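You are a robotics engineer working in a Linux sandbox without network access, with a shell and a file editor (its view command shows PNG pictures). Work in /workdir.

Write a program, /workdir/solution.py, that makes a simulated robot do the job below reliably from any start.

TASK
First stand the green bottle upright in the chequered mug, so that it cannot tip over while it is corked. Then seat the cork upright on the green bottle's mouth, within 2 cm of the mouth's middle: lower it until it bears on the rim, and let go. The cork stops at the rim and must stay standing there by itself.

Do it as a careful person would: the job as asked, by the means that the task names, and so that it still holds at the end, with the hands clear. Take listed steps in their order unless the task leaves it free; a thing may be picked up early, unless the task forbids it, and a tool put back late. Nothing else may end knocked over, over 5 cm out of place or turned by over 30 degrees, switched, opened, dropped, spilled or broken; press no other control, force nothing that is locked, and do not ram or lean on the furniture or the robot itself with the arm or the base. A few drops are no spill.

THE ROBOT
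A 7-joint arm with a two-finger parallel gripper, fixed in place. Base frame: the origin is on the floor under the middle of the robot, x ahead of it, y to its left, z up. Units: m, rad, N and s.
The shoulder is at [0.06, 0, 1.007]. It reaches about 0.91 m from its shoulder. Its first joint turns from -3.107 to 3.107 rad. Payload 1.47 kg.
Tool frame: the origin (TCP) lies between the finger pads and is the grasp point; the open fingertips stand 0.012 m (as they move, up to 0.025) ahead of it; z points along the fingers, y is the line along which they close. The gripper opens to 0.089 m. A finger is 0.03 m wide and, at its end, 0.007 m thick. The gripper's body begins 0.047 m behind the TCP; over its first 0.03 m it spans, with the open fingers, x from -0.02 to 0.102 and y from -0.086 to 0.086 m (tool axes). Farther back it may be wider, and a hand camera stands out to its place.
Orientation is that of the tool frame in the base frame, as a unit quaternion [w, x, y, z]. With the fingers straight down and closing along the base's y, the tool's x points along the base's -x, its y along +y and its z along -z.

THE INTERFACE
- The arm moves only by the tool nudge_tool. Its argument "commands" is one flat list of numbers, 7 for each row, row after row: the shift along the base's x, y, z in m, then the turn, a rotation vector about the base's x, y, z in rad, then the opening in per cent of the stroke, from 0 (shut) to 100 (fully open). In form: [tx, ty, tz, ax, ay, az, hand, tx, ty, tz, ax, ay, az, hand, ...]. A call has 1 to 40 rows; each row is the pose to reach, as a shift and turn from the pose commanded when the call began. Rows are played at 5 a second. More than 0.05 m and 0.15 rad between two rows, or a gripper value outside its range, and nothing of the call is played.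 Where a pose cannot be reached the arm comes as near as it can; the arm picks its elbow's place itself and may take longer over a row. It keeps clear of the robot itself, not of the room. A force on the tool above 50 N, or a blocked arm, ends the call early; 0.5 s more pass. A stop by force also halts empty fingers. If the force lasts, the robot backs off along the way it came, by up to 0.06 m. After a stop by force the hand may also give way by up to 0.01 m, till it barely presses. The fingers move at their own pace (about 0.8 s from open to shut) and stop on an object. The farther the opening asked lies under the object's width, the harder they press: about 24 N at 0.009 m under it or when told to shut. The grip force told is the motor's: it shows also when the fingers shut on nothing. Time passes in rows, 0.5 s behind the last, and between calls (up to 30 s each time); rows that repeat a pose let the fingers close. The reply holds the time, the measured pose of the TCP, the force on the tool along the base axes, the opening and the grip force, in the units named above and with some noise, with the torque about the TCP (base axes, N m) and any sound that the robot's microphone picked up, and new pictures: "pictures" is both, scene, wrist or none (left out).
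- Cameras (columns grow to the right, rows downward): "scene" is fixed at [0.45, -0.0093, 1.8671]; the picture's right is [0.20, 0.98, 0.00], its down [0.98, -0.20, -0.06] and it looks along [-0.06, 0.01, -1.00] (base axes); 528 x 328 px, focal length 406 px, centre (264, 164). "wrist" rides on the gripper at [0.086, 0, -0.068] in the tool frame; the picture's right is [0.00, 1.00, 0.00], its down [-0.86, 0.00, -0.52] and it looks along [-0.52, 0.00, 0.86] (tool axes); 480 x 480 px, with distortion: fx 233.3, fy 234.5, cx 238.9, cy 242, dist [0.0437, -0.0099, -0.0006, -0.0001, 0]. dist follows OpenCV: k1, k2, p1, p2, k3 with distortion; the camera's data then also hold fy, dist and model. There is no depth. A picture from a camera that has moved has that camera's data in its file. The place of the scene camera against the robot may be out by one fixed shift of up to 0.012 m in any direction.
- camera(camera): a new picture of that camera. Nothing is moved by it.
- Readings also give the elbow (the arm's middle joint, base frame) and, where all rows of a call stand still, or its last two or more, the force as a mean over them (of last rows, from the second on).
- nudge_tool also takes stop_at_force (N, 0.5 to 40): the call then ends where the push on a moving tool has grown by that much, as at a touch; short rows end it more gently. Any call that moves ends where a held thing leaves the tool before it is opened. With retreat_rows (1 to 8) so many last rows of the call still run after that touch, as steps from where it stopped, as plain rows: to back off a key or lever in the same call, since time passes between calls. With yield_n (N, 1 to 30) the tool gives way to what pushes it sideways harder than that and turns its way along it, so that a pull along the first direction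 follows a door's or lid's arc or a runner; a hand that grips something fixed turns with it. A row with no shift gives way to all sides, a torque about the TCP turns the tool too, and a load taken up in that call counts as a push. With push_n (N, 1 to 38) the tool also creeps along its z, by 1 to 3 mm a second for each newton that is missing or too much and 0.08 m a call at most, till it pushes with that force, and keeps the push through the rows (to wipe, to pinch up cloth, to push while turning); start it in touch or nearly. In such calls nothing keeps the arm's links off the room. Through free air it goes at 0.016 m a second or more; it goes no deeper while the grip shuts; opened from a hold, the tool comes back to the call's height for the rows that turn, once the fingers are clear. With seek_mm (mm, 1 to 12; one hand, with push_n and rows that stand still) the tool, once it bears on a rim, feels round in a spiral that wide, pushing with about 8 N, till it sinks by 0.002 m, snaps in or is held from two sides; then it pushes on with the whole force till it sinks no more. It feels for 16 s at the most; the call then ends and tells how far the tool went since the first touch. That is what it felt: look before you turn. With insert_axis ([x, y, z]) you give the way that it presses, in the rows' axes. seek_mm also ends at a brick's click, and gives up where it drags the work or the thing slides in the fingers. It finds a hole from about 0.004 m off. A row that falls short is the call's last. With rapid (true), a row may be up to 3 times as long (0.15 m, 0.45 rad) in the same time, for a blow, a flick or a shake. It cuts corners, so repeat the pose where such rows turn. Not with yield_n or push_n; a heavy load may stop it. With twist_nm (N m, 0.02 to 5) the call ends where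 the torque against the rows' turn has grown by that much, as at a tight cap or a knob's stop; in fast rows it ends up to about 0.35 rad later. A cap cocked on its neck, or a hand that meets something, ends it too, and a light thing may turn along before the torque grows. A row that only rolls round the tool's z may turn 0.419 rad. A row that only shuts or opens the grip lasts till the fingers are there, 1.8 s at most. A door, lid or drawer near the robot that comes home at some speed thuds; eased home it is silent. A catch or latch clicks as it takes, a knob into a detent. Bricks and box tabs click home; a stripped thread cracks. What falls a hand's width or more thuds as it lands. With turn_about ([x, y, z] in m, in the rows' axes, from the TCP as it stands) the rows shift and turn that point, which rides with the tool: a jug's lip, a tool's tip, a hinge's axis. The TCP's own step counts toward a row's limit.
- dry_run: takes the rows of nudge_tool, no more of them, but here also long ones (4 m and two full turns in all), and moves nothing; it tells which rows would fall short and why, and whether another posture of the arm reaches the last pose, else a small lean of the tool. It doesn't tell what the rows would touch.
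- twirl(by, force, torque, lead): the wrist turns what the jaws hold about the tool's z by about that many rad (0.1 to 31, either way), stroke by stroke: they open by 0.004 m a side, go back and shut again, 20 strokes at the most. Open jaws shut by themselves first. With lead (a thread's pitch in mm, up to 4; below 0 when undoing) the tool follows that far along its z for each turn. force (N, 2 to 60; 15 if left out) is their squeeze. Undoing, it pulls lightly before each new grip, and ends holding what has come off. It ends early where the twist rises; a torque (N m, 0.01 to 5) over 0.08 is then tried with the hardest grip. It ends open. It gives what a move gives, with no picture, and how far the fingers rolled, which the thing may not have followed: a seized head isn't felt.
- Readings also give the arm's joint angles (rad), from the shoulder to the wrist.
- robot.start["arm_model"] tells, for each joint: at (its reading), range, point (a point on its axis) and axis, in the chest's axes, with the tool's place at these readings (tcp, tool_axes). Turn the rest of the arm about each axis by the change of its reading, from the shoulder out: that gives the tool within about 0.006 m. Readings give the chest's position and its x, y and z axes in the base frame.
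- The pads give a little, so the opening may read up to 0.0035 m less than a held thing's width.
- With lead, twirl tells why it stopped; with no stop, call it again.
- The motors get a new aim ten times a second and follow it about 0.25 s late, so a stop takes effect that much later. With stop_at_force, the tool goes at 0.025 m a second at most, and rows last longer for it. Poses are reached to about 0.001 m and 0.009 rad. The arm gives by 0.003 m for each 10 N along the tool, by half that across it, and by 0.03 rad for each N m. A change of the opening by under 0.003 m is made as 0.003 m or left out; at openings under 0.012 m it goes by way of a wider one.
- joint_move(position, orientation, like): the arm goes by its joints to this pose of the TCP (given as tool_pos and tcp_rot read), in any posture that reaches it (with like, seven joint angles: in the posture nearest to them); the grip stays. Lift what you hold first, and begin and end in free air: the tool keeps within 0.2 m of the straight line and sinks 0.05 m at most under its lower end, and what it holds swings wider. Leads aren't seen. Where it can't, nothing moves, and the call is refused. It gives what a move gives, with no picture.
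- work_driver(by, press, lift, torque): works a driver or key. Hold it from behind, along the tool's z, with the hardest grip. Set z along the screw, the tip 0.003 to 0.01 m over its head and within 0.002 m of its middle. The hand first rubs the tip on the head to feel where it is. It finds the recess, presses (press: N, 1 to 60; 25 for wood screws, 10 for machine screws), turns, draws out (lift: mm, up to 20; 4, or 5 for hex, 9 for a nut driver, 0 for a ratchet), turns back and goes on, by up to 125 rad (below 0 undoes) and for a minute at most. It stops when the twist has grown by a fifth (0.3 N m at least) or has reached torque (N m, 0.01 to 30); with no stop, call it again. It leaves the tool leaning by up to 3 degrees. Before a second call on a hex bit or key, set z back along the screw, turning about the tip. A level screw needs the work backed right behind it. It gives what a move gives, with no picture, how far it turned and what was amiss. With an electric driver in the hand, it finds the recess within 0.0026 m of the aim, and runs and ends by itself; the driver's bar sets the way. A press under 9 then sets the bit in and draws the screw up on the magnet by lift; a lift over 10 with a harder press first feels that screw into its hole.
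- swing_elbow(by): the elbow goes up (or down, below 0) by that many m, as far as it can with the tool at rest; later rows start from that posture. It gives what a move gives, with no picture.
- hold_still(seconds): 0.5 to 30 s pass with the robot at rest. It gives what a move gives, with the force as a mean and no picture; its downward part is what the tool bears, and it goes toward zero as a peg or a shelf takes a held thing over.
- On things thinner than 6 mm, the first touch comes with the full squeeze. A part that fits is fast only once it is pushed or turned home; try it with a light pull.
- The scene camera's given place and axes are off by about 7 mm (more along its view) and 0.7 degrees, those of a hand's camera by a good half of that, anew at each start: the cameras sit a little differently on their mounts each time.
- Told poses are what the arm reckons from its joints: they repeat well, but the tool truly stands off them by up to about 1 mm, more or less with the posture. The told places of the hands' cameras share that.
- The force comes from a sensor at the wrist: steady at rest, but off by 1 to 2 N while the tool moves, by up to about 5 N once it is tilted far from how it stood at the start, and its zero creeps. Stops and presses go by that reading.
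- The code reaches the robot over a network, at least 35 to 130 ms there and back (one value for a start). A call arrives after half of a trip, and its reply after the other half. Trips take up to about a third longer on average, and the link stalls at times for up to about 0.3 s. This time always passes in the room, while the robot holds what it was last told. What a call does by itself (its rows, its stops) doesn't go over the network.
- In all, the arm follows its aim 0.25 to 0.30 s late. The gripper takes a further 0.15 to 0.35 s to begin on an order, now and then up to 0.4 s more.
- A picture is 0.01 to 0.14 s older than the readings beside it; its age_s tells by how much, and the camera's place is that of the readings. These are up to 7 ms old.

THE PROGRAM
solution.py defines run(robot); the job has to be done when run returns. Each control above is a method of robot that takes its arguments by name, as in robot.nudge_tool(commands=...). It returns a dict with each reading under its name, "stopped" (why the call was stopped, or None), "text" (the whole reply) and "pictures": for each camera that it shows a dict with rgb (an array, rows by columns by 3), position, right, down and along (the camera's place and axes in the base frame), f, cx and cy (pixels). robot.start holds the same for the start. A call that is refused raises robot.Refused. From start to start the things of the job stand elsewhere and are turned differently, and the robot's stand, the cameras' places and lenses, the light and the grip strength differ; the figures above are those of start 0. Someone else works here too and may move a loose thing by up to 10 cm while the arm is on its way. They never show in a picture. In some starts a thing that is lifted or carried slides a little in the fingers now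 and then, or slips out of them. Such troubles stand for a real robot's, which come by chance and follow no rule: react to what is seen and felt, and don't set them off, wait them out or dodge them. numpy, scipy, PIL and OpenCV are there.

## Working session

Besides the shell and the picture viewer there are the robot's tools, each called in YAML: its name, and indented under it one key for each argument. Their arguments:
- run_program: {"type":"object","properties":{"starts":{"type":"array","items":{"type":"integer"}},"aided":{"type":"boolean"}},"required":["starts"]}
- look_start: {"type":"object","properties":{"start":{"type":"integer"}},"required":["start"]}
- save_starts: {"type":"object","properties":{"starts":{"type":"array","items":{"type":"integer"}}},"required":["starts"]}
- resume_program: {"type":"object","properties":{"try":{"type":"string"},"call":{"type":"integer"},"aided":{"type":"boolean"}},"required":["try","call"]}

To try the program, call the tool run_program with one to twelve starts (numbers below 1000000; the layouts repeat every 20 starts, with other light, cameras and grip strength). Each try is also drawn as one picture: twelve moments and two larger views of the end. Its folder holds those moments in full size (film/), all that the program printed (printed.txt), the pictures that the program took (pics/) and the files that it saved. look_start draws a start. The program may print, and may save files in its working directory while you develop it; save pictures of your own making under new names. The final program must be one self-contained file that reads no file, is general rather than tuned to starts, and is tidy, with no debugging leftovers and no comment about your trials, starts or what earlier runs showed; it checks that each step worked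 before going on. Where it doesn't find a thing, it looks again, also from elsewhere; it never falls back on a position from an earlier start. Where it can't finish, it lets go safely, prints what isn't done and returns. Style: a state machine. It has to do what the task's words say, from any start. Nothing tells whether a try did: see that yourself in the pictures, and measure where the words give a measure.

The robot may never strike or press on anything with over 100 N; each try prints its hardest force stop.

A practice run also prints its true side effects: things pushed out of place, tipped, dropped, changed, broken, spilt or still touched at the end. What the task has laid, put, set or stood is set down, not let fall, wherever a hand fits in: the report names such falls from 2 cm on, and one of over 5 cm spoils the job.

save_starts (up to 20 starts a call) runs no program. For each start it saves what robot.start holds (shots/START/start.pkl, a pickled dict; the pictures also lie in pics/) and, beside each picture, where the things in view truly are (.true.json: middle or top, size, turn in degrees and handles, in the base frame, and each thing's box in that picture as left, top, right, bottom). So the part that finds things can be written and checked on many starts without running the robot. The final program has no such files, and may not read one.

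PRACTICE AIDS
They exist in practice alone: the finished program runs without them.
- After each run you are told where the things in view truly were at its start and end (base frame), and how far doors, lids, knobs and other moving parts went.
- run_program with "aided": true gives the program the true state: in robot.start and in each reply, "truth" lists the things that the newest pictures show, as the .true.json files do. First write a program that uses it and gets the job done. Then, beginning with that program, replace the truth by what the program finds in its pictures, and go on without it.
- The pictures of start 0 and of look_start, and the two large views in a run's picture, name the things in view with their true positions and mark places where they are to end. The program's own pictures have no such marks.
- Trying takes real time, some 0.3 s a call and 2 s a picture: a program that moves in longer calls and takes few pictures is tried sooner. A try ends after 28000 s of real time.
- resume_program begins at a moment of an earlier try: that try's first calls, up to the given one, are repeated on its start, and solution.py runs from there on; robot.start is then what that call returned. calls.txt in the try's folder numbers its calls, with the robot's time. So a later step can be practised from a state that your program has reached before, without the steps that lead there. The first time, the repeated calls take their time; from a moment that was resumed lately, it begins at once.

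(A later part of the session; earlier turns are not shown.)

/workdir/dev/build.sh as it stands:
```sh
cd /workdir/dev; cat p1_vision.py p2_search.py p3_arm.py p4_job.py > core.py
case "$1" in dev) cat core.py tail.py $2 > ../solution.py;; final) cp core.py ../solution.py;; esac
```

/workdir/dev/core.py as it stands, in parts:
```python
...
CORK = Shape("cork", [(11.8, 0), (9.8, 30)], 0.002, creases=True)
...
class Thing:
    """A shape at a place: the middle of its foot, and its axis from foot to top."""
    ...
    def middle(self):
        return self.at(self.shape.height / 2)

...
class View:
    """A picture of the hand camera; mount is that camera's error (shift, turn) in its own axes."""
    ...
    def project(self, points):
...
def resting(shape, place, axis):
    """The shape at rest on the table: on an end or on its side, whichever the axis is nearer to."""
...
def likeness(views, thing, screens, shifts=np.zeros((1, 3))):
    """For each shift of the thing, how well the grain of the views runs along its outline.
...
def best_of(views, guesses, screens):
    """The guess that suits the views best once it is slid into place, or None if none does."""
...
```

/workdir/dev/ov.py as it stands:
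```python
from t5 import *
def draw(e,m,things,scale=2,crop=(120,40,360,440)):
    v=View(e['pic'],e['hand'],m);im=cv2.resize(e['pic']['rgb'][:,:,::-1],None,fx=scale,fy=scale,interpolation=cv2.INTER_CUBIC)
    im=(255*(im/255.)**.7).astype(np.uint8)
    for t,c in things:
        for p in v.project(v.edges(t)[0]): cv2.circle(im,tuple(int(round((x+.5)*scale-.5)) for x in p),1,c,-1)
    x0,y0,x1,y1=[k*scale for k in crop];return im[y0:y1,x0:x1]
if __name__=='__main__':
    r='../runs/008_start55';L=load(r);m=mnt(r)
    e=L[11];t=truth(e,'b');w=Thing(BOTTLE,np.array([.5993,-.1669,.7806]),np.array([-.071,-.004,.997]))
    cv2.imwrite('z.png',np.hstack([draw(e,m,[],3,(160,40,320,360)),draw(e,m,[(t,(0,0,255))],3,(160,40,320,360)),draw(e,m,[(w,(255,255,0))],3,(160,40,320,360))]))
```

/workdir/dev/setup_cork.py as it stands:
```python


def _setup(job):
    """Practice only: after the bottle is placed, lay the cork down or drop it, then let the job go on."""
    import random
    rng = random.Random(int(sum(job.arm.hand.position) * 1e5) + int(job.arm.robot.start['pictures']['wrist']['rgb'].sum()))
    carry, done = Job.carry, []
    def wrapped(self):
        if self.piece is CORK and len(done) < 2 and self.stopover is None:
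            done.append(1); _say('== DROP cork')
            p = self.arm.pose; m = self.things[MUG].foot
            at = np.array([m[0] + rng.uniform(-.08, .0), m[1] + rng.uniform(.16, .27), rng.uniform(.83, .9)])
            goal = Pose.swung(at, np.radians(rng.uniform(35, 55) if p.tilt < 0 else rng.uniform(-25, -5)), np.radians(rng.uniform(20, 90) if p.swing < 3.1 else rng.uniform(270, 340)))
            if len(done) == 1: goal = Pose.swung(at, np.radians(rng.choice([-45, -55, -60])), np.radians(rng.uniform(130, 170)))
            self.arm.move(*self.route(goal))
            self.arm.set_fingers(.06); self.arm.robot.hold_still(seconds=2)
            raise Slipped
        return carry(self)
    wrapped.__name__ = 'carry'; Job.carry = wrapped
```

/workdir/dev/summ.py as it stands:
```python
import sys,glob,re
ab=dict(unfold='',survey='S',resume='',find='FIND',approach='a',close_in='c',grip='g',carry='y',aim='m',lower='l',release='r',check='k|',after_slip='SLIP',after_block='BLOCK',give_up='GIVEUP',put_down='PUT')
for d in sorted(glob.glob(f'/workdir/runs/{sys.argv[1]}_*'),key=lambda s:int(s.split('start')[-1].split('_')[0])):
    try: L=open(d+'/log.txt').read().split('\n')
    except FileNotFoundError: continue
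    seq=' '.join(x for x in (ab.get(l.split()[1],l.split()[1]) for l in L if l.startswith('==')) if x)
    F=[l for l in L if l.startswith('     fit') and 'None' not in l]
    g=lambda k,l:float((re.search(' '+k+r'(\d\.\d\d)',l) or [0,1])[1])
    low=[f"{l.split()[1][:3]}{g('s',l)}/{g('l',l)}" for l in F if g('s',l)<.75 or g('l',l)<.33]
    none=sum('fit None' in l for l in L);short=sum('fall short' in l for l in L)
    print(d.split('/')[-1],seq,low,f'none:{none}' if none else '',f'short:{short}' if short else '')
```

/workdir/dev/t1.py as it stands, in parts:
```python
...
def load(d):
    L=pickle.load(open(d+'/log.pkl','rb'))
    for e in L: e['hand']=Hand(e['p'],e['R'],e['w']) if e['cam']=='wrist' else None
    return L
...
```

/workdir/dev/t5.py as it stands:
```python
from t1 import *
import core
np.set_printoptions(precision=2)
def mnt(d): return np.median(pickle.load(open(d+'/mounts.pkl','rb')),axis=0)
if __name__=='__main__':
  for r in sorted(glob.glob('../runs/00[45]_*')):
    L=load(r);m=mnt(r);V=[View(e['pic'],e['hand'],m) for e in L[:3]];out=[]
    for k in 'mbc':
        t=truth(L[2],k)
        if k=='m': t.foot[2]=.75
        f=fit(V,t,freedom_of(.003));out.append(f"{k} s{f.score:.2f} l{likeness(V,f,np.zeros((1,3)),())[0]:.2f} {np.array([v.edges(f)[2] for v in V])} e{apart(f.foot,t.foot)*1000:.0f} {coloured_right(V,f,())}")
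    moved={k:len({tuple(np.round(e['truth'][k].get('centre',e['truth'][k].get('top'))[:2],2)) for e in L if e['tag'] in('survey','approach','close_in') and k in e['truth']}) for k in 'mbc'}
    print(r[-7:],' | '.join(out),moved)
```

```bash
cd /workdir; python3 dev/summ.py 013; for s in 123 142 64; do echo "--- $s"; awk '/== grip green/{c++} c==1' runs/013_start$s/log.txt | head -24 | cut -c1-200; done; grep "fit ed mug\|fit bottle\|== \(aim\|lower\|rele\)\|shot" runs/013_start142/log.txt | sed -n 1,60p | cut -c1-150
```

```text
013_start62 S a c g y m l r k| a c g y m l r k| []  
013_start64 S a c c g l r a c g y m l r k| a a c g y m l r k| []  
013_start123 S a c g y SLIP FIND a c g y m l r k| a c g y m l r k| []  
013_start130 S a c g y m l r k| a c g y m l r k| []  
013_start137 S a c g y m l r k| a c g y m l r k| []  
013_start142 S a c c g l r a c c g l r a c c g y m l r k| a c g y m l r k| []  
--- 123
== grip green bottle
  #13 nudge_tool t23.1 [0.4342, -0.236, 0.9497] w0.0279 F[-0.1, 0.3, 0.5] q[-0.  -0.3 -0.6  2.5  0.   0.6  2.6]  
  #14 nudge_tool t24.6 [0.4344, -0.2358, 0.9796] w0.0279 F[-0.2, 0.0, -2.5] q[-0.  -0.4 -0.6  2.4 -0.   0.7  2.6]  
  #15 shot 5 b[0.432, -0.237, 0.892]0 m[0.58, 0.11, 0.758] c[0.5, 0.4, 0.765]0
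     fit bottle [ 0.0761 -0.0006  0.1864] ax[-0.377  0.005 -0.926] s0.91 inhand d [-0.1 -0.6  1.8]
== carry green bottle
  #16 dry every row is in reach
  #17 nudge_tool t26.4 [0.4344, -0.2348, 1.0752] w0.0 F[0.2, 0.7, 0.4] q[-0.1 -0.4 -0.5  2.2 -0.   1.   2.7] stopped in row 5: the held thing left the tool; the commanded pose is  
== after_slip green bottle
  #18 nudge_tool t28.9 [0.4715, -0.081, 1.0997] w0.0 F[0.2, 0.0, 0.3] q[ 0.1 -0.2 -0.2  1.9 -0.   1.5  2.7]  
  #19 nudge_tool t31.2 [0.4716, -0.0808, 1.0998] w0.0889 F[0.2, -0.1, 0.4] q[ 0.1 -0.2 -0.2  1.9 -0.   1.5  2.7]  
== resume green bottle
== find green bottle
  #20 dry every row is in reach
  #21 nudge_tool t32.4 [0.4716, -0.0808, 1.0998] w0.0889 F[0.2, 0.0, 0.1] q[ 0.1 -0.2 -0.2  1.9 -0.   1.5  2.7]  
  #22 shot 6 b[0.433, -0.237, 0.862]0 m[0.58, 0.11, 0.758] c[0.5, 0.4, 0.765]0
  #23 dry every row is in reach
  #24 nudge_tool t34.9 [0.2983, -0.1499, 1.0999] w0.0889 F[0.0, 0.0, 0.0] q[-0.1 -0.7 -0.3  2.2 -0.2  1.6  2.9]  
  #25 shot 7 b[0.433, -0.237, 0.862]0 m[0.58, 0.11, 0.758] c[0.5, 0.4, 0.765]0
  #26 dry every row is in reach
  #27 nudge_tool t37.4 [0.3123, -0.3362, 1.1007] w0.0889 F[0.0, 0.1, 0.2] q[-0.2 -0.2 -0.6  1.9 -0.1  1.5  2.8]  
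  #28 shot 8 b[0.433, -0.237, 0.862]0 m[0.58, 0.11, 0.758] c[0.5, 0.4, 0.765]0
     search green bottle 0.25 True 3 1 13.1s
     fit bottle [ 0.4344 -0.2355  0.75  ] ax[0. 0. 1.] s0.99 l0.79 d [-147.6 -348.8   -8. ]
--- 142
== grip green bottle
  #15 nudge_tool t31.9 [0.8415, -0.1473, 0.9499] w0.0276 F[-0.2, 0.1, -0.6] q[-0.1  0.8 -0.2  1.3  1.6  0.5  1.4]  
  #16 nudge_tool t33.3 [0.8411, -0.1472, 0.9789] w0.0267 F[-0.2, 0.3, -3.3] q[-0.1  0.7 -0.2  1.3  1.5  0.6  1.4]  
  #17 shot 6 b[0.84, -0.147, 0.869]1 m[0.63, 0.06, 0.758] c[0.55, 0.35, 0.765]0
     fit bottle [0.1969 0.0022 0.1028] ax[-0.885 -0.011 -0.465] s1.00 inhand d [20.4  2.2  9. ]
== lower green bottle
  #18 nudge_tool t35.3 [0.8426, -0.1479, 0.973] w0.0267 F[0.2, 0.2, -1.4] q[-0.1  0.7 -0.2  1.3  1.6  0.6  1.4] stopped in row 6: the force on the tool changed by as much as was aske 
  #19 shot 7 b[0.841, -0.147, 0.863]1 m[0.63, 0.06, 0.758] c[0.55, 0.35, 0.765]0
     fit bottle [0.1971 0.0028 0.1023] ax[-0.886 -0.013 -0.464] s1.00 inhand d [ 0.2  0.6 -0.4]
== release green bottle
  #20 nudge_tool t37.4 [0.8429, -0.1478, 0.9729] w0.0624 F[-0.3, 0.1, -0.3] q[-0.1  0.7 -0.2  1.3  1.5  0.6  1.4]  
  #21 nudge_tool t39.2 [0.7882, -0.1654, 1.0032] w0.0624 F[-0.4, 0.0, -0.4] q[-0.2  0.5 -0.2  1.6  1.5  0.6  1.4]  
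  #22 nudge_tool t40.8 [0.7883, -0.1653, 1.0039] w0.0888 F[-0.3, 0.0, -0.2] q[-0.1  0.5 -0.2  1.6  1.5  0.6  1.4]  
== approach green bottle
  #23 dry every row is in reach
  #24 nudge_tool t42.6 [0.7741, -0.1674, 1.0654] w0.0888 F[-0.3, 0.2, -0.6] q[-0.1  0.4 -0.2  1.6  1.4  0.6  1.5]  
  #25 shot 8 b[0.84, -0.146, 0.862]0 m[0.63, 0.06, 0.758] c[0.55, 0.35, 0.765]0
     fit bottle [ 0.8433 -0.1452  0.75  ] ax[0. 0. 1.] s1.00 l0.68 d [2.2 2.1 0. ]
== close_in green bottle
  #26 nudge_tool t49.0 [0.8432, -0.1453, 0.9503] w0.0888 F[-0.3, 0.2, -0.3] q[-0.1  0.8 -0.1  1.3  1.6  0.5  1.4]  
  #27 shot 9 b[0.84, -0.146, 0.862]0 m[0.63, 0.06, 0.758] c[0.55, 0.35, 0.765]0
     fit bottle [ 0.84   -0.1467  0.75  ] ax[0. 0. 1.] s0.99 l0.74 d [-3.3 -1.5  0. ]
== close_in green bottle
  #28 nudge_tool t50.1 [0.8399, -0.1463, 0.9496] w0.0888 F[-0.4, 0.3, -0.6] q[-0.2  0.8 -0.1  1.3  1.6  0.5  1.4]  
--- 64
== grip green bottle
  #15 nudge_tool t29.1 [0.749, -0.3382, 0.9502] w0.0278 F[-0.2, -0.4, -0.1] q[-0.3  0.7 -0.3  1.4  1.3  0.6  1.7]  
  #16 nudge_tool t30.5 [0.7495, -0.3381, 0.9789] w0.0274 F[-0.1, -0.1, -2.8] q[-0.3  0.7 -0.3  1.4  1.2  0.6  1.8]  
  #17 shot 6 b[0.751, -0.338, 0.865]0 m[0.58, 0.06, 0.758] c[0.5, 0.35, 0.765]0
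     fit bottle [0.1727 0.0009 0.1456] ax[-0.77  -0.003 -0.638] s0.97 inhand d [18.4  0.9 18.1]
== lower green bottle
  #18 nudge_tool t32.3 [0.748, -0.3382, 0.9767] w0.0274 F[0.6, -0.6, -0.1] q[-0.3  0.7 -0.3  1.4  1.2  0.6  1.7] stopped in row 6: the force on the tool changed by as much as was aske 
  #19 shot 7 b[0.75, -0.339, 0.863]1 m[0.58, 0.06, 0.758] c[0.5, 0.35, 0.765]0
     fit bottle [0.1727 0.0007 0.146 ] ax[-0.771 -0.004 -0.637] s0.99 inhand d [ 0.1 -0.2  0.4]
== release green bottle
  #20 nudge_tool t34.3 [0.7482, -0.3383, 0.9767] w0.0625 F[0.0, -0.2, 0.0] q[-0.3  0.7 -0.3  1.4  1.2  0.6  1.7]  
  #21 nudge_tool t36.1 [0.698, -0.3394, 1.0179] w0.0625 F[-0.1, -0.1, -0.1] q[-0.3  0.5 -0.3  1.6  1.2  0.6  1.7]  
  #22 nudge_tool t37.9 [0.6982, -0.3403, 1.0176] w0.0888 F[-0.1, 0.0, -0.2] q[-0.3  0.5 -0.3  1.6  1.2  0.6  1.7]  
== approach green bottle
  #23 dry every row is in reach
  #24 nudge_tool t39.2 [0.6803, -0.3411, 1.0443] w0.0888 F[-0.2, -0.1, -0.3] q[-0.3  0.4 -0.4  1.6  1.1  0.7  1.8]  
  #25 shot 8 b[0.75, -0.34, 0.862]0 m[0.58, 0.06, 0.758] c[0.5, 0.35, 0.765]0
     fit bottle [ 0.7485 -0.3399  0.75  ] ax[0. 0. 1.] s0.94 l0.67 d [-2.2 -1.3  0. ]
== close_in green bottle
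  #26 nudge_tool t44.8 [0.7485, -0.3399, 0.9505] w0.0888 F[-0.1, -0.2, -0.1] q[-0.3  0.7 -0.3  1.4  1.2  0.6  1.7]  
  #27 shot 9 b[0.75, -0.34, 0.862]0 m[0.58, 0.06, 0.758] c[0.5, 0.35, 0.765]0
     fit bottle [ 0.7505 -0.3403  0.75  ] ax[0. 0. 1.] s0.86 l0.66 d [ 2.  -0.4  0. ]
  #3 shot 0 b[0.842, -0.147, 0.862]0 m[0.63, 0.06, 0.758] c[0.55, 0.35, 0.765]0
  #5 shot 1 b[0.842, -0.147, 0.862]0 m[0.63, 0.06, 0.758] c[0.55, 0.35, 0.765]0
  #7 shot 2 b[0.842, -0.147, 0.862]0 m[0.63, 0.06, 0.758] c[0.55, 0.35, 0.765]0
     fit ed mug [0.6348 0.0608 0.75  ] ax[0. 0. 1.] s0.96 l0.59 d [4.8 0.8 0. ]
     fit bottle [ 0.8497 -0.1467  0.75  ] ax[0. 0. 1.] s1.00 l0.72 d [0.7 0.3 0. ]
     fit bottle [0.8069 0.3551 0.75  ] ax[0. 0. 1.] s1.00 l0.70 d [2.9 1.1 0. ]
  #10 shot 3 b[0.842, -0.147, 0.862]0 m[0.63, 0.06, 0.758] c[0.55, 0.35, 0.765]0
     fit bottle [ 0.8451 -0.1456  0.75  ] ax[0. 0. 1.] s1.00 l0.68 d [-4.6  1.2  0. ]
  #12 shot 4 b[0.842, -0.147, 0.862]0 m[0.63, 0.06, 0.758] c[0.55, 0.35, 0.765]0
     fit bottle [ 0.8419 -0.1472  0.75  ] ax[0. 0. 1.] s0.98 l0.74 d [-3.2 -1.6  0. ]
  #14 shot 5 b[0.842, -0.147, 0.862]0 m[0.63, 0.06, 0.758] c[0.55, 0.35, 0.765]0
     fit bottle [ 0.8418 -0.1475  0.75  ] ax[0. 0. 1.] s0.99 l0.74 d [-0.1 -0.3  0. ]
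  #17 shot 6 b[0.84, -0.147, 0.869]1 m[0.63, 0.06, 0.758] c[0.55, 0.35, 0.765]0
     fit bottle [0.1969 0.0022 0.1028] ax[-0.885 -0.011 -0.465] s1.00 inhand d [20.4  2.2  9. ]
== lower green bottle
  #19 shot 7 b[0.841, -0.147, 0.863]1 m[0.63, 0.06, 0.758] c[0.55, 0.35, 0.765]0
     fit bottle [0.1971 0.0028 0.1023] ax[-0.886 -0.013 -0.464] s1.00 inhand d [ 0.2  0.6 -0.4]
== release green bottle
  #25 shot 8 b[0.84, -0.146, 0.862]0 m[0.63, 0.06, 0.758] c[0.55, 0.35, 0.765]0
     fit bottle [ 0.8433 -0.1452  0.75  ] ax[0. 0. 1.] s1.00 l0.68 d [2.2 2.1 0. ]
  #27 shot 9 b[0.84, -0.146, 0.862]0 m[0.63, 0.06, 0.758] c[0.55, 0.35, 0.765]0
     fit bottle [ 0.84   -0.1467  0.75  ] ax[0. 0. 1.] s0.99 l0.74 d [-3.3 -1.5  0. ]
  #29 shot 10 b[0.84, -0.146, 0.862]0 m[0.63, 0.06, 0.758] c[0.55, 0.35, 0.765]0
     fit bottle [ 0.84   -0.1467  0.75  ] ax[0. 0. 1.] s0.98 l0.74 d [-0.  0.  0.]
  #32 shot 11 b[0.841, -0.146, 0.864]0 m[0.63, 0.06, 0.758] c[0.55, 0.35, 0.765]0
     fit bottle [0.2009 0.0019 0.108 ] ax[-0.884 -0.008 -0.467] s1.00 inhand d [24.3  1.9 14.1]
== lower green bottle
  #34 shot 12 b[0.841, -0.146, 0.863]1 m[0.63, 0.06, 0.758] c[0.55, 0.35, 0.765]0
     fit bottle [0.201  0.0017 0.1076] ax[-0.886 -0.008 -0.464] s1.00 inhand d [ 0.1 -0.1 -0.4]
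== release green bottle
  #40 shot 13 b[0.841, -0.144, 0.862]0 m[0.63, 0.06, 0.758] c[0.55, 0.35, 0.765]0
     fit bottle [ 0.844  -0.1432  0.75  ] ax[0. 0. 1.] s1.00 l0.69 d [2.9 2.5 0. ]
  #42 shot 14 b[0.841, -0.144, 0.862]0 m[0.63, 0.06, 0.758] c[0.55, 0.35, 0.765]0
     fit bottle [ 0.8408 -0.1447  0.75  ] ax[0. 0. 1.] s0.99 l0.74 d [-3.2 -1.5  0. ]
  #44 shot 15 b[0.841, -0.144, 0.862]0 m[0.63, 0.06, 0.758] c[0.55, 0.35, 0.765]0
     fit bottle [ 0.8408 -0.1446  0.75  ] ax[0. 0. 1.] s0.99 l0.74 d [-0.   0.1  0. ]
  #47 shot 16 b[0.841, -0.144, 0.892]1 m[0.63, 0.06, 0.758] c[0.55, 0.35, 0.765]0
     fit bottle [0.1762 0.001  0.0944] ax[-0.881 -0.005 -0.473] s1.00 inhand d [0.2 1.  1. ]
  #50 shot 17 b[0.653, -0.037, 1.004]0 m[0.63, 0.06, 0.758] c[0.55, 0.35, 0.765]0
     fit bottle [0.1761 0.0006 0.0949] ax[-0.88  -0.005 -0.475] s0.98 inhand d [-0.1 -0.4  0.5]
== aim green bottle
  #52 shot 18 b[0.634, 0.061, 0.979]1 m[0.63, 0.06, 0.758] c[0.55, 0.35, 0.765]0
     fit bottle [0.1775 0.0009 0.0946] ax[-0.879 -0.005 -0.476] s0.95 inhand d [ 1.5  0.3 -0.4]
== lower green bottle
  #55 shot 19 b[0.637, 0.06, 0.871]1 m[0.63, 0.06, 0.758] c[0.55, 0.35, 0.765]0
     fit bottle [0.176  0.0003 0.0948] ax[-0.879 -0.003 -0.476] s0.95 inhand d [-1.5 -0.6  0.2]
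== release green bottle
  #59 shot 20 b[0.637, 0.059, 0.87]0 m[0.63, 0.06, 0.758] c[0.55, 0.35, 0.765]0
  #61 shot 21 b[0.637, 0.059, 0.87]0 m[0.63, 0.06, 0.758] c[0.55, 0.35, 0.765]0
     fit bottle [0.6378 0.0602 0.758 ] ax[0. 0. 1.] s0.97 l0.73 d [0.4 1.2 0. ]
     fit ed mug [0.6313 0.0606 0.75  ] ax[0. 0. 1.] s0.93 l0.65 d [-3.5 -0.2  0. ]
  #64 shot 22 b[0.637, 0.059, 0.87]0 m[0.63, 0.06, 0.758] c[0.55, 0.35, 0.765]0
  #66 shot 23 b[0.637, 0.059, 0.87]0 m[0.63, 0.06, 0.758] c[0.55, 0.35, 0.765]0
  #69 shot 24 b[0.637, 0.059, 0.87]0 m[0.63, 0.06, 0.758] c[0.551, 0.35, 0.795]0
  #72 shot 25 b[0.637, 0.059, 0.87]0 m[0.63, 0.06, 0.758] c[0.637, 0.059, 1.038]0
     fit ed mug [0.6311 0.06   0.75  ] ax[0. 0. 1.] s1.00 l0.74 d [-0.2 -0.6  0. ]
     fit bottle [0.6385 0.0598 0.758 ] ax[0. 0. 1.] s1.00 l0.75 d [ 0.6 -0.4  0. ]
== aim cork
  #74 shot 26 b[0.637, 0.059, 0.87]0 m[0.63, 0.06, 0.758] c[0.637, 0.06, 1.013]0
     fit ed mug [0.631  0.0599 0.75  ] ax[0. 0. 1.] s1.00 l0.73 d [-0.1 -0.1  0. ]
```

```bash
cd /workdir/dev; sh build.sh dev setup_cork.py
```

```text
(no output)
```

run_program:
  starts: [47,45,52,141,143,148,153,156]
  aided: true

```text
start 47: the program ran to its end; ended at 184 s after 103 calls; force stops 0; side effects: none; picture: runs/014_start47/film.png
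truly, at the start (base frame, m): deposit bottle middle [0.538, -0.259, 0.862], turned 40.0 degrees; table mug top [0.58, 0.01, 0.758], turned -75.0 degrees; bottle cork middle [0.5, 0.3, 0.765], turned -90.0 degrees
truly, at the end (base frame, m): deposit bottle middle [0.58, 0.008, 0.87], turned 70.0 degrees; bottle cork middle [0.58, 0.008, 0.998], turned -86.0 degrees; chequered mug middle [0.585, -0.008, 0.802], turned -75.0 degrees; place mat middle [0.546, 0.023, 0.751], turned -90.0 degrees; deposit bottle middle [0.75, 0.3, 0.862], turned -90.0 degrees
The cork has slipped out of the fingers.
The cork has slipped out of the fingers.
The green bottle stands in the mug and the cork stands on its mouth.

start 45: the program ran to its end; ended at 251 s after 136 calls; force stops 0; side effects: none; picture: runs/014_start45/film.png
truly, at the start (base frame, m): deposit bottle middle [0.446, -0.249, 0.862], turned -152.0 degrees; table mug top [0.58, 0.06, 0.758], turned -75.0 degrees; bottle cork middle [0.5, 0.35, 0.765], turned -90.0 degrees; chequered mug middle [0.585, 0.042, 0.802], turned -75.0 degrees; place mat middle [0.546, 0.073, 0.751], turned -90.0 degrees
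truly, at the end (base frame, m): deposit bottle middle [0.578, 0.059, 0.87], turned -119.0 degrees; bottle cork middle [0.579, 0.059, 0.998], turned -47.0 degrees; chequered mug middle [0.585, 0.042, 0.802], turned -75.0 degrees; place mat middle [0.546, 0.073, 0.751], turned -90.0 degrees; deposit bottle middle [0.75, 0.35, 0.862], turned -90.0 degrees
The green bottle has slipped out of the fingers.
The cork has slipped out of the fingers.
The cork has slipped out of the fingers.
The green bottle stands in the mug and the cork stands on its mouth.

start 52: the program ran to its end; ended at 299 s after 183 calls; force stops 0; side effects: none; picture: runs/014_start52/film.png
truly, at the start (base frame, m): deposit bottle middle [0.794, -0.12, 0.862], turned -149.0 degrees; table mug top [0.58, 0.11, 0.758], turned -75.0 degrees; bottle cork middle [0.5, 0.4, 0.765], turned -90.0 degrees
truly, at the end (base frame, m): deposit bottle middle [0.582, 0.113, 0.87], turned -131.0 degrees; bottle cork middle [0.581, 0.113, 0.998], turned -1.0 degrees; chequered mug middle [0.585, 0.092, 0.802], turned -75.0 degrees; place mat middle [0.546, 0.123, 0.751], turned -90.0 degrees; deposit bottle middle [0.75, 0.4, 0.862], turned -90.0 degrees
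The green bottle has slipped out of the fingers.
The cork has slipped out of the fingers.
The cork has slipped out of the fingers.
The green bottle stands in the mug and the cork stands on its mouth.

start 141: the program ran to its end; ended at 410 s after 202 calls; force stops 0; side effects: cork tipped; cork was dropped, not set down; picture: runs/014_start141/film.png
truly, at the start (base frame, m): deposit bottle middle [0.802, -0.232, 0.862], turned -111.0 degrees; table mug top [0.58, 0.01, 0.758], turned -75.0 degrees; bottle cork middle [0.5, 0.3, 0.765], turned -90.0 degrees
truly, at the end (base frame, m): deposit bottle middle [0.585, 0.01, 0.87], turned -91.0 degrees; bottle cork middle [0.644, 0.21, 0.761], turned 89.0 degrees; chequered mug middle [0.585, -0.008, 0.802], turned -75.0 degrees; place mat middle [0.546, 0.023, 0.751], turned -90.0 degrees
The cork has slipped out of the fingers.
The cork is not on the bottle: the step 'approach' keeps failing.

start 143: the program ran to its end; ended at 225 s after 131 calls; force stops 0; side effects: none; picture: runs/014_start143/film.png
truly, at the start (base frame, m): deposit bottle middle [0.432, -0.237, 0.862], turned -28.0 degrees; table mug top [0.58, 0.11, 0.758], turned -75.0 degrees; bottle cork middle [0.5, 0.4, 0.765], turned -90.0 degrees
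truly, at the end (base frame, m): deposit bottle middle [0.58, 0.108, 0.87], turned 13.0 degrees; bottle cork middle [0.574, 0.11, 0.998], turned -41.0 degrees; chequered mug middle [0.585, 0.092, 0.802], turned -75.0 degrees; place mat middle [0.546, 0.123, 0.751], turned -90.0 degrees; deposit bottle middle [0.75, 0.4, 0.862], turned -90.0 degrees
The cork has slipped out of the fingers.
The cork has slipped out of the fingers.
The green bottle stands in the mug and the cork stands on its mouth.

start 148: the program ran to its end; ended at 450 s after 202 calls; force stops 0; side effects: cork tipped; cork was dropped, not set down; picture: runs/014_start148/film.png
truly, at the start (base frame, m): deposit bottle middle [0.462, -0.331, 0.862], turned -137.0 degrees; table mug top [0.58, 0.06, 0.758], turned -75.0 degrees; bottle cork middle [0.5, 0.35, 0.765], turned -90.0 degrees
truly, at the end (base frame, m): deposit bottle middle [0.579, 0.058, 0.87], turned -91.0 degrees; bottle cork middle [0.574, 0.321, 0.761], turned 81.0 degrees; chequered mug middle [0.585, 0.042, 0.802], turned -75.0 degrees; place mat middle [0.546, 0.073, 0.751], turned -90.0 degrees
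The cork has slipped out of the fingers.
The cork is not on the bottle: the step 'approach' keeps failing.

start 153: the program ran to its end; ended at 501 s after 220 calls; force stops 0; side effects: cork tipped; cork was dropped, not set down; picture: runs/014_start153/film.png
truly, at the start (base frame, m): deposit bottle middle [0.543, -0.352, 0.862], turned 62.0 degrees; table mug top [0.63, 0.06, 0.758], turned -75.0 degrees; bottle cork middle [0.55, 0.35, 0.765], turned -90.0 degrees
truly, at the end (base frame, m): deposit bottle middle [0.629, 0.06, 0.87], turned 104.0 degrees; bottle cork middle [0.735, 0.294, 0.761], turned 93.0 degrees; chequered mug middle [0.635, 0.042, 0.802], turned -75.0 degrees; place mat middle [0.596, 0.073, 0.751], turned -90.0 degrees
The cork has slipped out of the fingers.
The cork is not on the bottle: the step 'approach' keeps failing.

start 156: the program ran to its end; ended at 448 s after 215 calls; force stops 0; side effects: cork tipped; picture: runs/014_start156/film.png
truly, at the start (base frame, m): deposit bottle middle [0.726, -0.268, 0.862], turned -129.0 degrees; table mug top [0.58, 0.01, 0.758], turned -75.0 degrees; bottle cork middle [0.5, 0.3, 0.765], turned -90.0 degrees
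truly, at the end (base frame, m): deposit bottle middle [0.578, 0.006, 0.87], turned -106.0 degrees; bottle cork middle [0.537, 0.183, 0.763], turned 101.0 degrees; chequered mug middle [0.585, -0.008, 0.802], turned -75.0 degrees; place mat middle [0.546, 0.023, 0.751], turned -90.0 degrees
The cork has slipped out of the fingers.
The cork is not on the bottle: the step 'approach' keeps failing.
```

```bash
cd /workdir; python3 dev/summ.py 014 | cut -c1-400; for s in 141 148 153 156; do echo "--- $s"; awk '/== DROP/{c++} c>=1' runs/014_start$s/log.txt | grep -v "dry every\|== resume" | sed -n 14,40p | cut -c1-170; done
```

```text
014_start45 S a c g y SLIP FIND a c g l r a c g y m l r k| a c g DROP SLIP FIND a c g DROP SLIP FIND a c g y m l r k| []  
014_start47 S a c g y m l r k| a c g DROP SLIP FIND a c g DROP SLIP FIND a c g y m l r k| []  
014_start52 S a c g l r a c c g y SLIP FIND a c g l r a c c g y m l r k| a a c g DROP SLIP FIND a c g DROP SLIP FIND a c g y m l r k| FIND a c g y m l r k| [] none:1 
014_start141 S a c g y m l r k| a c g DROP SLIP FIND a a a a a a a a a a a a a a a a a a a a a a a a a a a a a GIVEUP ['cor0.79/0.3']  
014_start143 S a c g y m l r k| a c g DROP SLIP FIND a a c g y m l r a c g DROP SLIP FIND a c g y m m l r k| []  
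014_start148 S a c g y m l r k| a c g DROP SLIP FIND a a a a a a a a a a a a a a a a a a a a a a a a a a a a a GIVEUP []  
014_start153 S a c g y m l r k| a c g DROP SLIP FIND a FIND a a a a a a a a c a a a a FIND a a a a a a a a a a a a a a a a GIVEUP ['cor0.74/0.29', 'cor0.75/0.27', 'cor0.72/0.39', 'cor0.62/0.33', 'cor0.69/0.31', 'cor0.81/0.31', 'cor0.7/0.28', 'cor0.64/0.28', 'cor0.86/0.27', 'cor0.72/0.29'] none:13 
014_start156 S a c g l r a c g y m l r k| a c g DROP SLIP FIND a a a a a a a a a a a a a a a a a a a a a a a a a a a a a GIVEUP ['cor0.71/0.33', 'cor0.72/0.45']  
--- 141
  #50 nudge_tool t89.1 [0.4167, 0.1566, 1.1002] w0.0888 F[0.3, -0.1, 0.5] q[ 0.5 -0.3 -0.1  2.  -0.   1.5  2.7]  
  #51 shot 15 b[0.585, 0.01, 0.87]0 m[0.58, 0.01, 0.758] c[0.644, 0.21, 0.761]94
  #53 nudge_tool t91.3 [0.5782, 0.064, 1.0992] w0.0888 F[-0.3, 0.0, 0.0] q[ 0.3  0.2 -0.2  1.5  0.   1.5  2.6]  
  #54 shot 16 b[0.585, 0.01, 0.87]0 m[0.58, 0.01, 0.758] c[0.644, 0.21, 0.761]94
     search cork 0.25 True 3 15 4.5s
     fit cork [0.6587 0.2086 0.7618] ax[-0.979  0.191 -0.067] s0.79 l0.30 d [  72.3  198.2 -221.2]
== approach cork
  #55 nudge_tool t97.9 [0.5419, 0.0602, 1.1507] w0.0888 F[0.0, -0.2, 0.1] q[ 0.4  0.1 -0.2  1.4  0.   1.6  2.6]  
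  #56 joint_move t101.0 [0.4425, 0.1733, 1.15] w0.0888 F[0.2, 0.0, 0.4] q[ 0.4 -0.2  0.1  1.7  0.   1.6  0.6]  
  #58 nudge_tool t103.4 [0.5625, 0.2275, 1.0121] w0.0888 F[-0.1, -0.1, 0.5] q[ 0.4  0.1  0.1  1.9 -0.3  0.9  0.8]  
  #59 shot 17 b[0.585, 0.01, 0.87]0 m[0.58, 0.01, 0.758] c[0.644, 0.21, 0.761]94
     fit cork [0.6297 0.2131 0.7618] ax[ 0.978 -0.195 -0.067] s0.92 l0.39 d [-28.9   4.5   0. ]
== approach cork
  #60 nudge_tool t105.9 [0.5617, 0.2278, 1.1503] w0.0888 F[0.2, 0.0, 0.0] q[ 0.4  0.   0.1  1.6 -0.2  1.3  0.7]  
  #61 joint_move t110.4 [0.4543, 0.1443, 1.1501] w0.0888 F[0.6, 0.3, -0.3] q[ 0.5 -0.2 -0.1  1.7 -0.   1.6 -2.6]  
  #63 nudge_tool t114.2 [0.6392, 0.2107, 0.8242] w0.0888 F[0.0, 0.3, 0.0] q[ 0.5  0.6 -0.1  1.7 -0.1  0.7 -2.5]  
  #64 shot 18 b[0.585, 0.01, 0.87]0 m[0.58, 0.01, 0.758] c[0.644, 0.21, 0.761]94
     fit cork [0.6585 0.2078 0.7618] ax[-0.976  0.209 -0.067] s1.00 l0.62 d [28.8 -5.3  0. ]
== approach cork
  #65 nudge_tool t118.0 [0.5552, 0.1761, 1.1505] w0.0888 F[0.1, 0.2, 0.2] q[ 0.4  0.1 -0.1  1.5 -0.1  1.5 -2.6]  
  #66 joint_move t122.3 [0.4423, 0.1744, 1.1496] w0.0888 F[-0.2, -0.1, 0.2] q[ 0.5 -0.2 -0.1  1.7 -0.   1.6  0.6]  
  #68 nudge_tool t124.7 [0.5623, 0.2272, 1.0128] w0.0888 F[-0.2, 0.5, -0.1] q[ 0.5  0.1 -0.   1.9 -0.3  0.9  0.9]  
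  #69 shot 19 b[0.585, 0.01, 0.87]0 m[0.58, 0.01, 0.758] c[0.644, 0.21, 0.761]94
     fit cork [0.6298 0.2132 0.7618] ax[ 0.975 -0.21  -0.067] s0.93 l0.40 d [-28.7   5.4   0. ]
== approach cork
  #70 nudge_tool t127.2 [0.5621, 0.2282, 1.1504] w0.0888 F[0.3, 0.0, 0.2] q[ 0.5  0.1  0.   1.5 -0.2  1.3  0.8]  
  #71 joint_move t131.7 [0.4546, 0.1441, 1.1504] w0.0888 F[0.5, -0.1, -0.1] q[ 0.5 -0.2 -0.1  1.7 -0.   1.6 -2.6]  
--- 148
  #50 nudge_tool t87.0 [0.3898, 0.2078, 1.1007] w0.089 F[0.0, -0.3, 0.0] q[ 0.7 -0.3 -0.1  2.  -0.   1.5  2.7]  
  #51 shot 15 b[0.579, 0.058, 0.87]0 m[0.58, 0.06, 0.758] c[0.574, 0.321, 0.761]94
  #53 nudge_tool t89.4 [0.5634, 0.1391, 1.0993] w0.089 F[-0.3, -0.2, 0.1] q[ 0.5  0.2 -0.3  1.5  0.   1.5  2.6]  
  #54 shot 16 b[0.579, 0.058, 0.87]0 m[0.58, 0.06, 0.758] c[0.574, 0.321, 0.761]94
     search cork 0.25 True 3 15 4.5s
     fit cork [0.5852 0.3154 0.7618] ax[-0.97   0.232 -0.067] s0.91 l0.41 d [   7.1  257.7 -221.2]
== approach cork
  #55 nudge_tool t96.1 [0.5276, 0.1291, 1.1505] w0.089 F[0.1, -0.3, -0.3] q[ 0.5  0.1 -0.2  1.4  0.   1.6  2.6]  
  #56 joint_move t99.2 [0.4073, 0.2355, 1.1498] w0.089 F[0.1, -0.5, -0.1] q[ 0.5 -0.2  0.1  1.7  0.   1.6  0.8]  
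  #58 nudge_tool t102.8 [0.5424, 0.3253, 0.8257] w0.089 F[-0.1, -0.1, -0.1] q[ 0.6  0.4  0.1  2.  -0.6  0.6  1.3]  
  #59 shot 17 b[0.579, 0.058, 0.87]0 m[0.58, 0.06, 0.758] c[0.574, 0.321, 0.761]94
     fit cork [0.5598 0.3232 0.7618] ax[ 0.975 -0.212 -0.067] s0.98 l0.58 d [-25.4   7.8   0. ]
== approach cork
  #60 nudge_tool t106.6 [0.52, 0.3066, 1.1505] w0.089 F[0.0, -0.3, 0.3] q[ 0.6  0.1  0.2  1.5 -0.3  1.4  1. ]  
  #61 joint_move t111.2 [0.4191, 0.2177, 1.1501] w0.089 F[-0.2, 0.0, 0.0] q[ 0.6 -0.2 -0.1  1.7 -0.   1.6 -2.4]  
  #63 nudge_tool t115.0 [0.5861, 0.3173, 0.8226] w0.089 F[-0.1, -0.1, -0.1] q[ 0.6  0.7 -0.1  1.5  0.1  1.1 -2.5]  
  #64 shot 18 b[0.579, 0.058, 0.87]0 m[0.58, 0.06, 0.758] c[0.574, 0.321, 0.761]94
     fit cork [0.5886 0.3182 0.7618] ax[-0.977  0.201 -0.067] s1.00 l0.58 d [28.8 -4.9  0. ]
== approach cork
  #65 nudge_tool t119.0 [0.4609, 0.2458, 1.1509] w0.089 F[0.2, 0.1, 0.4] q[ 0.5  0.1 -0.   1.4  0.1  1.7 -2.4]  
  #66 joint_move t123.3 [0.4082, 0.2351, 1.1504] w0.089 F[0.2, -0.3, -0.1] q[ 0.5 -0.2  0.1  1.7  0.   1.6  0.8]  
  #68 nudge_tool t127.2 [0.5445, 0.327, 0.8252] w0.089 F[0.5, -0.1, 0.1] q[ 0.6  0.4  0.1  2.  -0.6  0.6  1.3]  
  #69 shot 19 b[0.579, 0.058, 0.87]0 m[0.58, 0.06, 0.758] c[0.574, 0.321, 0.761]94
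     fit cork [0.5602 0.323  0.7618] ax[ 0.974 -0.217 -0.067] s0.97 l0.58 d [-28.4   4.8   0. ]
== approach cork
  #70 nudge_tool t131.0 [0.5211, 0.3075, 1.1507] w0.089 F[0.0, -0.2, 0.0] q[ 0.5  0.1  0.2  1.5 -0.3  1.3  0.9]  
  #71 joint_move t135.5 [0.4195, 0.2165, 1.1499] w0.089 F[0.1, 0.0, 0.1] q[ 0.6 -0.2 -0.1  1.7 -0.   1.6 -2.4]  
--- 153
  #50 nudge_tool t82.3 [0.4071, 0.1765, 1.0996] w0.0889 F[0.1, 0.2, -0.3] q[ 0.5 -0.3  0.   2.   0.   1.5  2.6]  
  #51 shot 15 b[0.629, 0.06, 0.87]0 m[0.63, 0.06, 0.758] c[0.735, 0.294, 0.761]94
  #53 nudge_tool t84.6 [0.5741, 0.0925, 1.1002] w0.0889 F[-0.1, -0.2, -0.3] q[ 0.3  0.2 -0.1  1.4  0.   1.5  2.6]  
  #54 shot 16 b[0.629, 0.06, 0.87]0 m[0.63, 0.06, 0.758] c[0.735, 0.294, 0.761]94
     search cork 0.25 True 3 16 4.2s
     fit cork [0.7184 0.296  0.7618] ax[ 0.998 -0.01  -0.067] s0.95 l0.43 d [  87.8  234.7 -221.2]
== approach cork
== find cork
  #56 nudge_tool t92.6 [0.4381, 0.3602, 1.0995] w0.0889 F[-0.2, -0.2, -0.3] q[ 0.6  0.2  0.2  1.5 -0.   1.5  2.7]  
  #57 shot 17 b[0.629, 0.06, 0.87]0 m[0.63, 0.06, 0.758] c[0.735, 0.294, 0.761]94
  #59 nudge_tool t94.9 [0.4074, 0.1768, 1.1004] w0.0889 F[-0.3, 0.2, -0.1] q[ 0.5 -0.3 -0.1  2.  -0.   1.5  2.7]  
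  #60 shot 18 b[0.629, 0.06, 0.87]0 m[0.63, 0.06, 0.758] c[0.735, 0.294, 0.761]94
  #62 nudge_tool t97.2 [0.5735, 0.0921, 1.0996] w0.0889 F[-0.1, -0.1, -0.2] q[ 0.4  0.2 -0.2  1.5  0.   1.5  2.6]  
  #63 shot 19 b[0.629, 0.06, 0.87]0 m[0.63, 0.06, 0.758] c[0.735, 0.294, 0.761]94
     search cork 0.25 True 3 15 4.0s
     fit None cork
     search cork 0.95 True 3 15 8.7s
     fit None cork
  #65 nudge_tool t112.4 [0.4363, 0.1363, 1.1504] w0.0889 F[-0.2, -0.3, -0.4] q[ 0.5 -0.2 -0.1  1.8 -0.   1.6  2.7]  
  #66 shot 20 b[0.629, 0.06, 0.87]0 m[0.63, 0.06, 0.758] c[0.735, 0.294, 0.761]94
     search cork 0.25 True 3 16 4.3s
     fit None cork
     search cork 0.95 True 3 16 10.6s
     fit None cork
  #68 nudge_tool t130.3 [0.4515, -0.0831, 1.1499] w0.0889 F[-0.1, -0.2, -0.2] q[ 0.2 -0.2 -0.4  1.8 -0.1  1.6  2.7]  
  #69 shot 21 b[0.629, 0.06, 0.87]0 m[0.63, 0.06, 0.758] c[0.735, 0.294, 0.761]94
     search cork 0.25 True 3 16 4.5s
--- 156
  #63 nudge_tool t106.2 [0.383, 0.1261, 1.0998] w0.0888 F[0.1, -0.1, 0.0] q[ 0.5 -0.4 -0.1  2.1 -0.   1.5  2.7]  
  #64 shot 19 b[0.578, 0.006, 0.87]0 m[0.58, 0.01, 0.758] c[0.537, 0.183, 0.763]94
  #66 nudge_tool t108.8 [0.5405, 0.0277, 1.0998] w0.0888 F[0.1, -0.1, -0.3] q[ 0.3  0.  -0.3  1.6  0.   1.5  2.7]  
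  #67 shot 20 b[0.578, 0.006, 0.87]0 m[0.58, 0.01, 0.758] c[0.537, 0.183, 0.763]94
     search cork 0.25 True 3 13 4.2s
     fit cork [0.5537 0.1852 0.7618] ax[-0.998  0.002 -0.067] s0.71 l0.33 d [ -26.5  179.1 -221.2]
== approach cork
  #68 nudge_tool t114.8 [0.54, 0.0277, 1.1502] w0.0888 F[0.0, -0.3, -0.1] q[ 0.3  0.1 -0.3  1.4  0.   1.6  2.6]  
  #69 joint_move t118.0 [0.448, 0.1602, 1.1501] w0.0888 F[0.1, -0.1, -0.3] q[ 0.3 -0.2  0.1  1.7  0.   1.6  0.4]  
  #71 nudge_tool t121.2 [0.509, 0.1849, 0.8252] w0.0888 F[0.0, -0.4, -0.1] q[ 0.3  0.2  0.1  2.4 -0.5  0.3  0.9]  
  #72 shot 21 b[0.578, 0.006, 0.87]0 m[0.58, 0.01, 0.758] c[0.537, 0.183, 0.763]94
     fit cork [0.521  0.1837 0.7618] ax[ 0.998 -0.002 -0.067] s0.88 l0.53 d [-32.7  -1.5   0. ]
== approach cork
  #73 nudge_tool t124.9 [0.5092, 0.1849, 1.1508] w0.0888 F[0.2, -0.3, -0.3] q[ 0.3 -0.2  0.2  1.8 -0.1  1.2  0.5]  
  #74 joint_move t129.3 [0.4553, 0.1428, 1.1505] w0.0888 F[0.0, -0.2, -0.4] q[ 0.4 -0.2 -0.1  1.7 -0.   1.6 -2.8]  
  #76 nudge_tool t132.5 [0.5653, 0.1839, 0.8248] w0.0888 F[0.1, -0.1, -0.2] q[ 0.3  0.7 -0.   1.5  0.1  1.3 -2.9]  
  #77 shot 22 b[0.578, 0.006, 0.87]0 m[0.58, 0.01, 0.758] c[0.537, 0.183, 0.763]94
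     fit cork [0.5526 0.1829 0.7618] ax[-0.998  0.007 -0.067] s0.98 l0.62 d [31.6 -0.8  0. ]
== approach cork
  #78 nudge_tool t136.4 [0.4507, 0.1482, 1.1507] w0.0888 F[-0.1, 0.0, -0.3] q[ 0.3  0.1  0.   1.3  0.1  2.  -2.8]  
  #79 joint_move t140.7 [0.4487, 0.159, 1.1499] w0.0888 F[-0.1, -0.2, -0.2] q[ 0.3 -0.2  0.1  1.7  0.   1.6  0.4]  
  #81 nudge_tool t143.9 [0.5079, 0.1833, 0.8256] w0.0888 F[0.1, -0.2, -0.1] q[ 0.3  0.1  0.1  2.4 -0.5  0.3  0.9]  
  #82 shot 23 b[0.578, 0.006, 0.87]0 m[0.58, 0.01, 0.758] c[0.537, 0.183, 0.763]94
     fit cork [0.5213 0.184  0.7618] ax[ 0.998  0.008 -0.067] s0.88 l0.53 d [-31.3   1.1   0. ]
== approach cork
  #83 nudge_tool t147.6 [0.5082, 0.1826, 1.1507] w0.0888 F[0.1, -0.2, -0.4] q[ 0.3 -0.2  0.2  1.9 -0.1  1.2  0.5]  
  #84 joint_move t152.0 [0.4549, 0.1433, 1.1498] w0.0888 F[-0.1, -0.4, -0.3] q[ 0.4 -0.2 -0.1  1.7 -0.   1.6 -2.8]  
```

```bash
cd /workdir/dev; cat t1.py | head -40; python3 - <<'E'
import pickle
L=pickle.load(open('../runs/014_start141/log.pkl','rb'))
print(L[17]['truth']['c'])
E
cat > t19.py <<'E'
from ov import *
rows=[]
for s,idx in ((141,(17,18)),(148,(17,18)),(156,(21,22))):
    r=f'../runs/014_start{s}';L=load(r);m=mnt(r);row=[]
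    for i in idx:
        e=L[i];v=View(e['pic'],e['hand'],m);f,a=e['things']['cork'];t=Thing(CORK,f,a)
        G=[t,resting(CORK,t.middle,-t.axis)];F=[best_of([v],[g],()) or g for g in G]
        print(s,i,[(round(f.score,2),round(likeness([v],f,())[0],2),f.axis.round(2),f.middle.round(4)) for f in F],e['truth']['c']['centre'])
        c=v.project(t.middle).astype(int);w=30 if (s,i)==(141,17) else 60;sc=240//w//2*1;crop=(c[0]-w,max(c[1]-w,0),c[0]+w,max(c[1]-w,0)+2*w)
        row+=[draw(e,m,[],sc,crop),draw(e,m,[(F[0],(0,0,255))],sc,crop),draw(e,m,[(F[1],(255,255,0))],sc,crop)]
    rows.append(np.hstack(row))
cv2.imwrite('z.png',np.vstack(rows))
E
python3 t19.py
```

```text
from core import *
import pickle,glob,time,sys
np.set_printoptions(precision=1,suppress=True,linewidth=190)
def load(d):
    L=pickle.load(open(d+'/log.pkl','rb'))
    for e in L: e['hand']=Hand(e['p'],e['R'],e['w']) if e['cam']=='wrist' else None
    return L
def truth(e,k):
    t=e['truth'][k]
    if k=='m': return Thing(MUG,np.r_[t['top'][:2],.752],UP)
    S={'b':BOTTLE,'c':CORK}[k];return Thing(S,np.array(t['centre'])-UP*S.height/2,UP)
def mount_of(L): return np.median([measure_mount(e['pic'],e['hand'])[0] for e in L[1:4]],axis=0)
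if __name__=='__main__':
    from collections import defaultdict
    E=defaultdict(list);rng=np.random.default_rng(1)
    for r in sorted(glob.glob('../runs/003_*')):
        L=load(r);ms=[measure_mount(e['pic'],e['hand']) for e in L[1:4]];m=mount_of(L)
        print(r[-7:],m*1000,np.ptp([x[0] for x in ms],axis=0)*1000,[round(x[1],2) for x in ms])
        for e in L:
            if e['cam']!='wrist':continue
            v=View(e['pic'],e['hand'],m);tag=e['tag'];jobs=[]
            b,mu,c=(truth(e,k) for k in 'bmc')
            if tag in('home','mug'): jobs.append((mu,freedom_of(.004),()))
            if tag in('b_over','b_half','b_in','b_back','c_over'): jobs.append((mu,freedom_of(.004),(b,)))
            if tag in('b_pre','b_pre2','b_at'): jobs.append((b,freedom_of(.004),()))
            if tag in('b_lift','b_near','b_over'): jobs.append((b,freedom_of(.002,.004,.02),()))
            if tag in('b_back','b_top','c_over','c_near','c_back'): jobs.append((b,freedom_of(.004),(mu,c)))
            if tag in('home','mug','c_high','c_pre','c_pre2','c_at','c_back'): jobs.append((c,freedom_of(.004),()))
            if tag in('c_lift','c_over','c_near'): jobs.append((c,freedom_of(.0015,.003,.04),()))
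            for t,fr,sc in jobs:
                d=rng.normal(size=len(fr))@fr*.7;g=t.moved(Rotation.from_rotvec(d[3:]).as_matrix(),d[:3],t.middle)
                f=fit([v],g,fr,sc);ax=np.c_[unit(e['R'][:,0]*[-1,-1,0]),e['R'][:,1],UP]
                E[t.shape.name[-6:],tag].append(np.r_[(f.foot-t.foot)@ax*1000,np.degrees(f.lean),f.score*100])
    for k in sorted(E):
        a=np.array(E[k]);print(k,'mean',a.mean(0),'sd',a.std(0)[:3],'max',abs(a).max(0)[:4],'minscore',a[:,4].min().round())
{'name': 'bottle cork', 'centre': [0.644, 0.21, 0.761], 'size': [0.024, 0.024, 0.03], 'yaw': 89.0, 'tilt': 94, 'foot_top_z': [0.745, 0.777]}
141 17 [(1.0, np.float64(0.29), array([-0.97,  0.23, -0.07]), array([0.64, 0.21, 0.76])), (0.96, np.float64(0.38), array([ 0.97, -0.25, -0.07]), array([0.64, 0.21, 0.76]))] [0.644, 0.21, 0.761]
141 18 [(0.73, np.float64(0.38), array([ 0.99, -0.13, -0.07]), array([0.65, 0.21, 0.76])), (1.0, np.float64(0.62), array([-0.97,  0.21, -0.07]), array([0.64, 0.21, 0.76]))] [0.644, 0.21, 0.761]
148 17 [(0.89, np.float64(0.57), array([-0.98,  0.2 , -0.07]), array([0.57, 0.32, 0.76])), (0.97, np.float64(0.57), array([ 0.97, -0.24, -0.07]), array([0.57, 0.32, 0.76]))] [0.574, 0.321, 0.761]
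148 18 [(0.72, np.float64(0.29), array([ 0.95, -0.31, -0.07]), array([0.58, 0.32, 0.76])), (1.0, np.float64(0.58), array([-0.98,  0.2 , -0.07]), array([0.57, 0.32, 0.76]))] [0.574, 0.321, 0.761]
156 21 [(0.87, np.float64(0.5), array([-1.  ,  0.01, -0.07]), array([0.53, 0.18, 0.76])), (0.86, np.float64(0.52), array([ 1.  , -0.07, -0.07]), array([0.54, 0.18, 0.76]))] [0.537, 0.183, 0.763]
156 22 [(0.75, np.float64(0.37), array([ 0.99, -0.12, -0.07]), array([0.54, 0.18, 0.76])), (0.99, np.float64(0.62), array([-1.  ,  0.  , -0.07]), array([0.54, 0.18, 0.76]))] [0.537, 0.183, 0.763]
```

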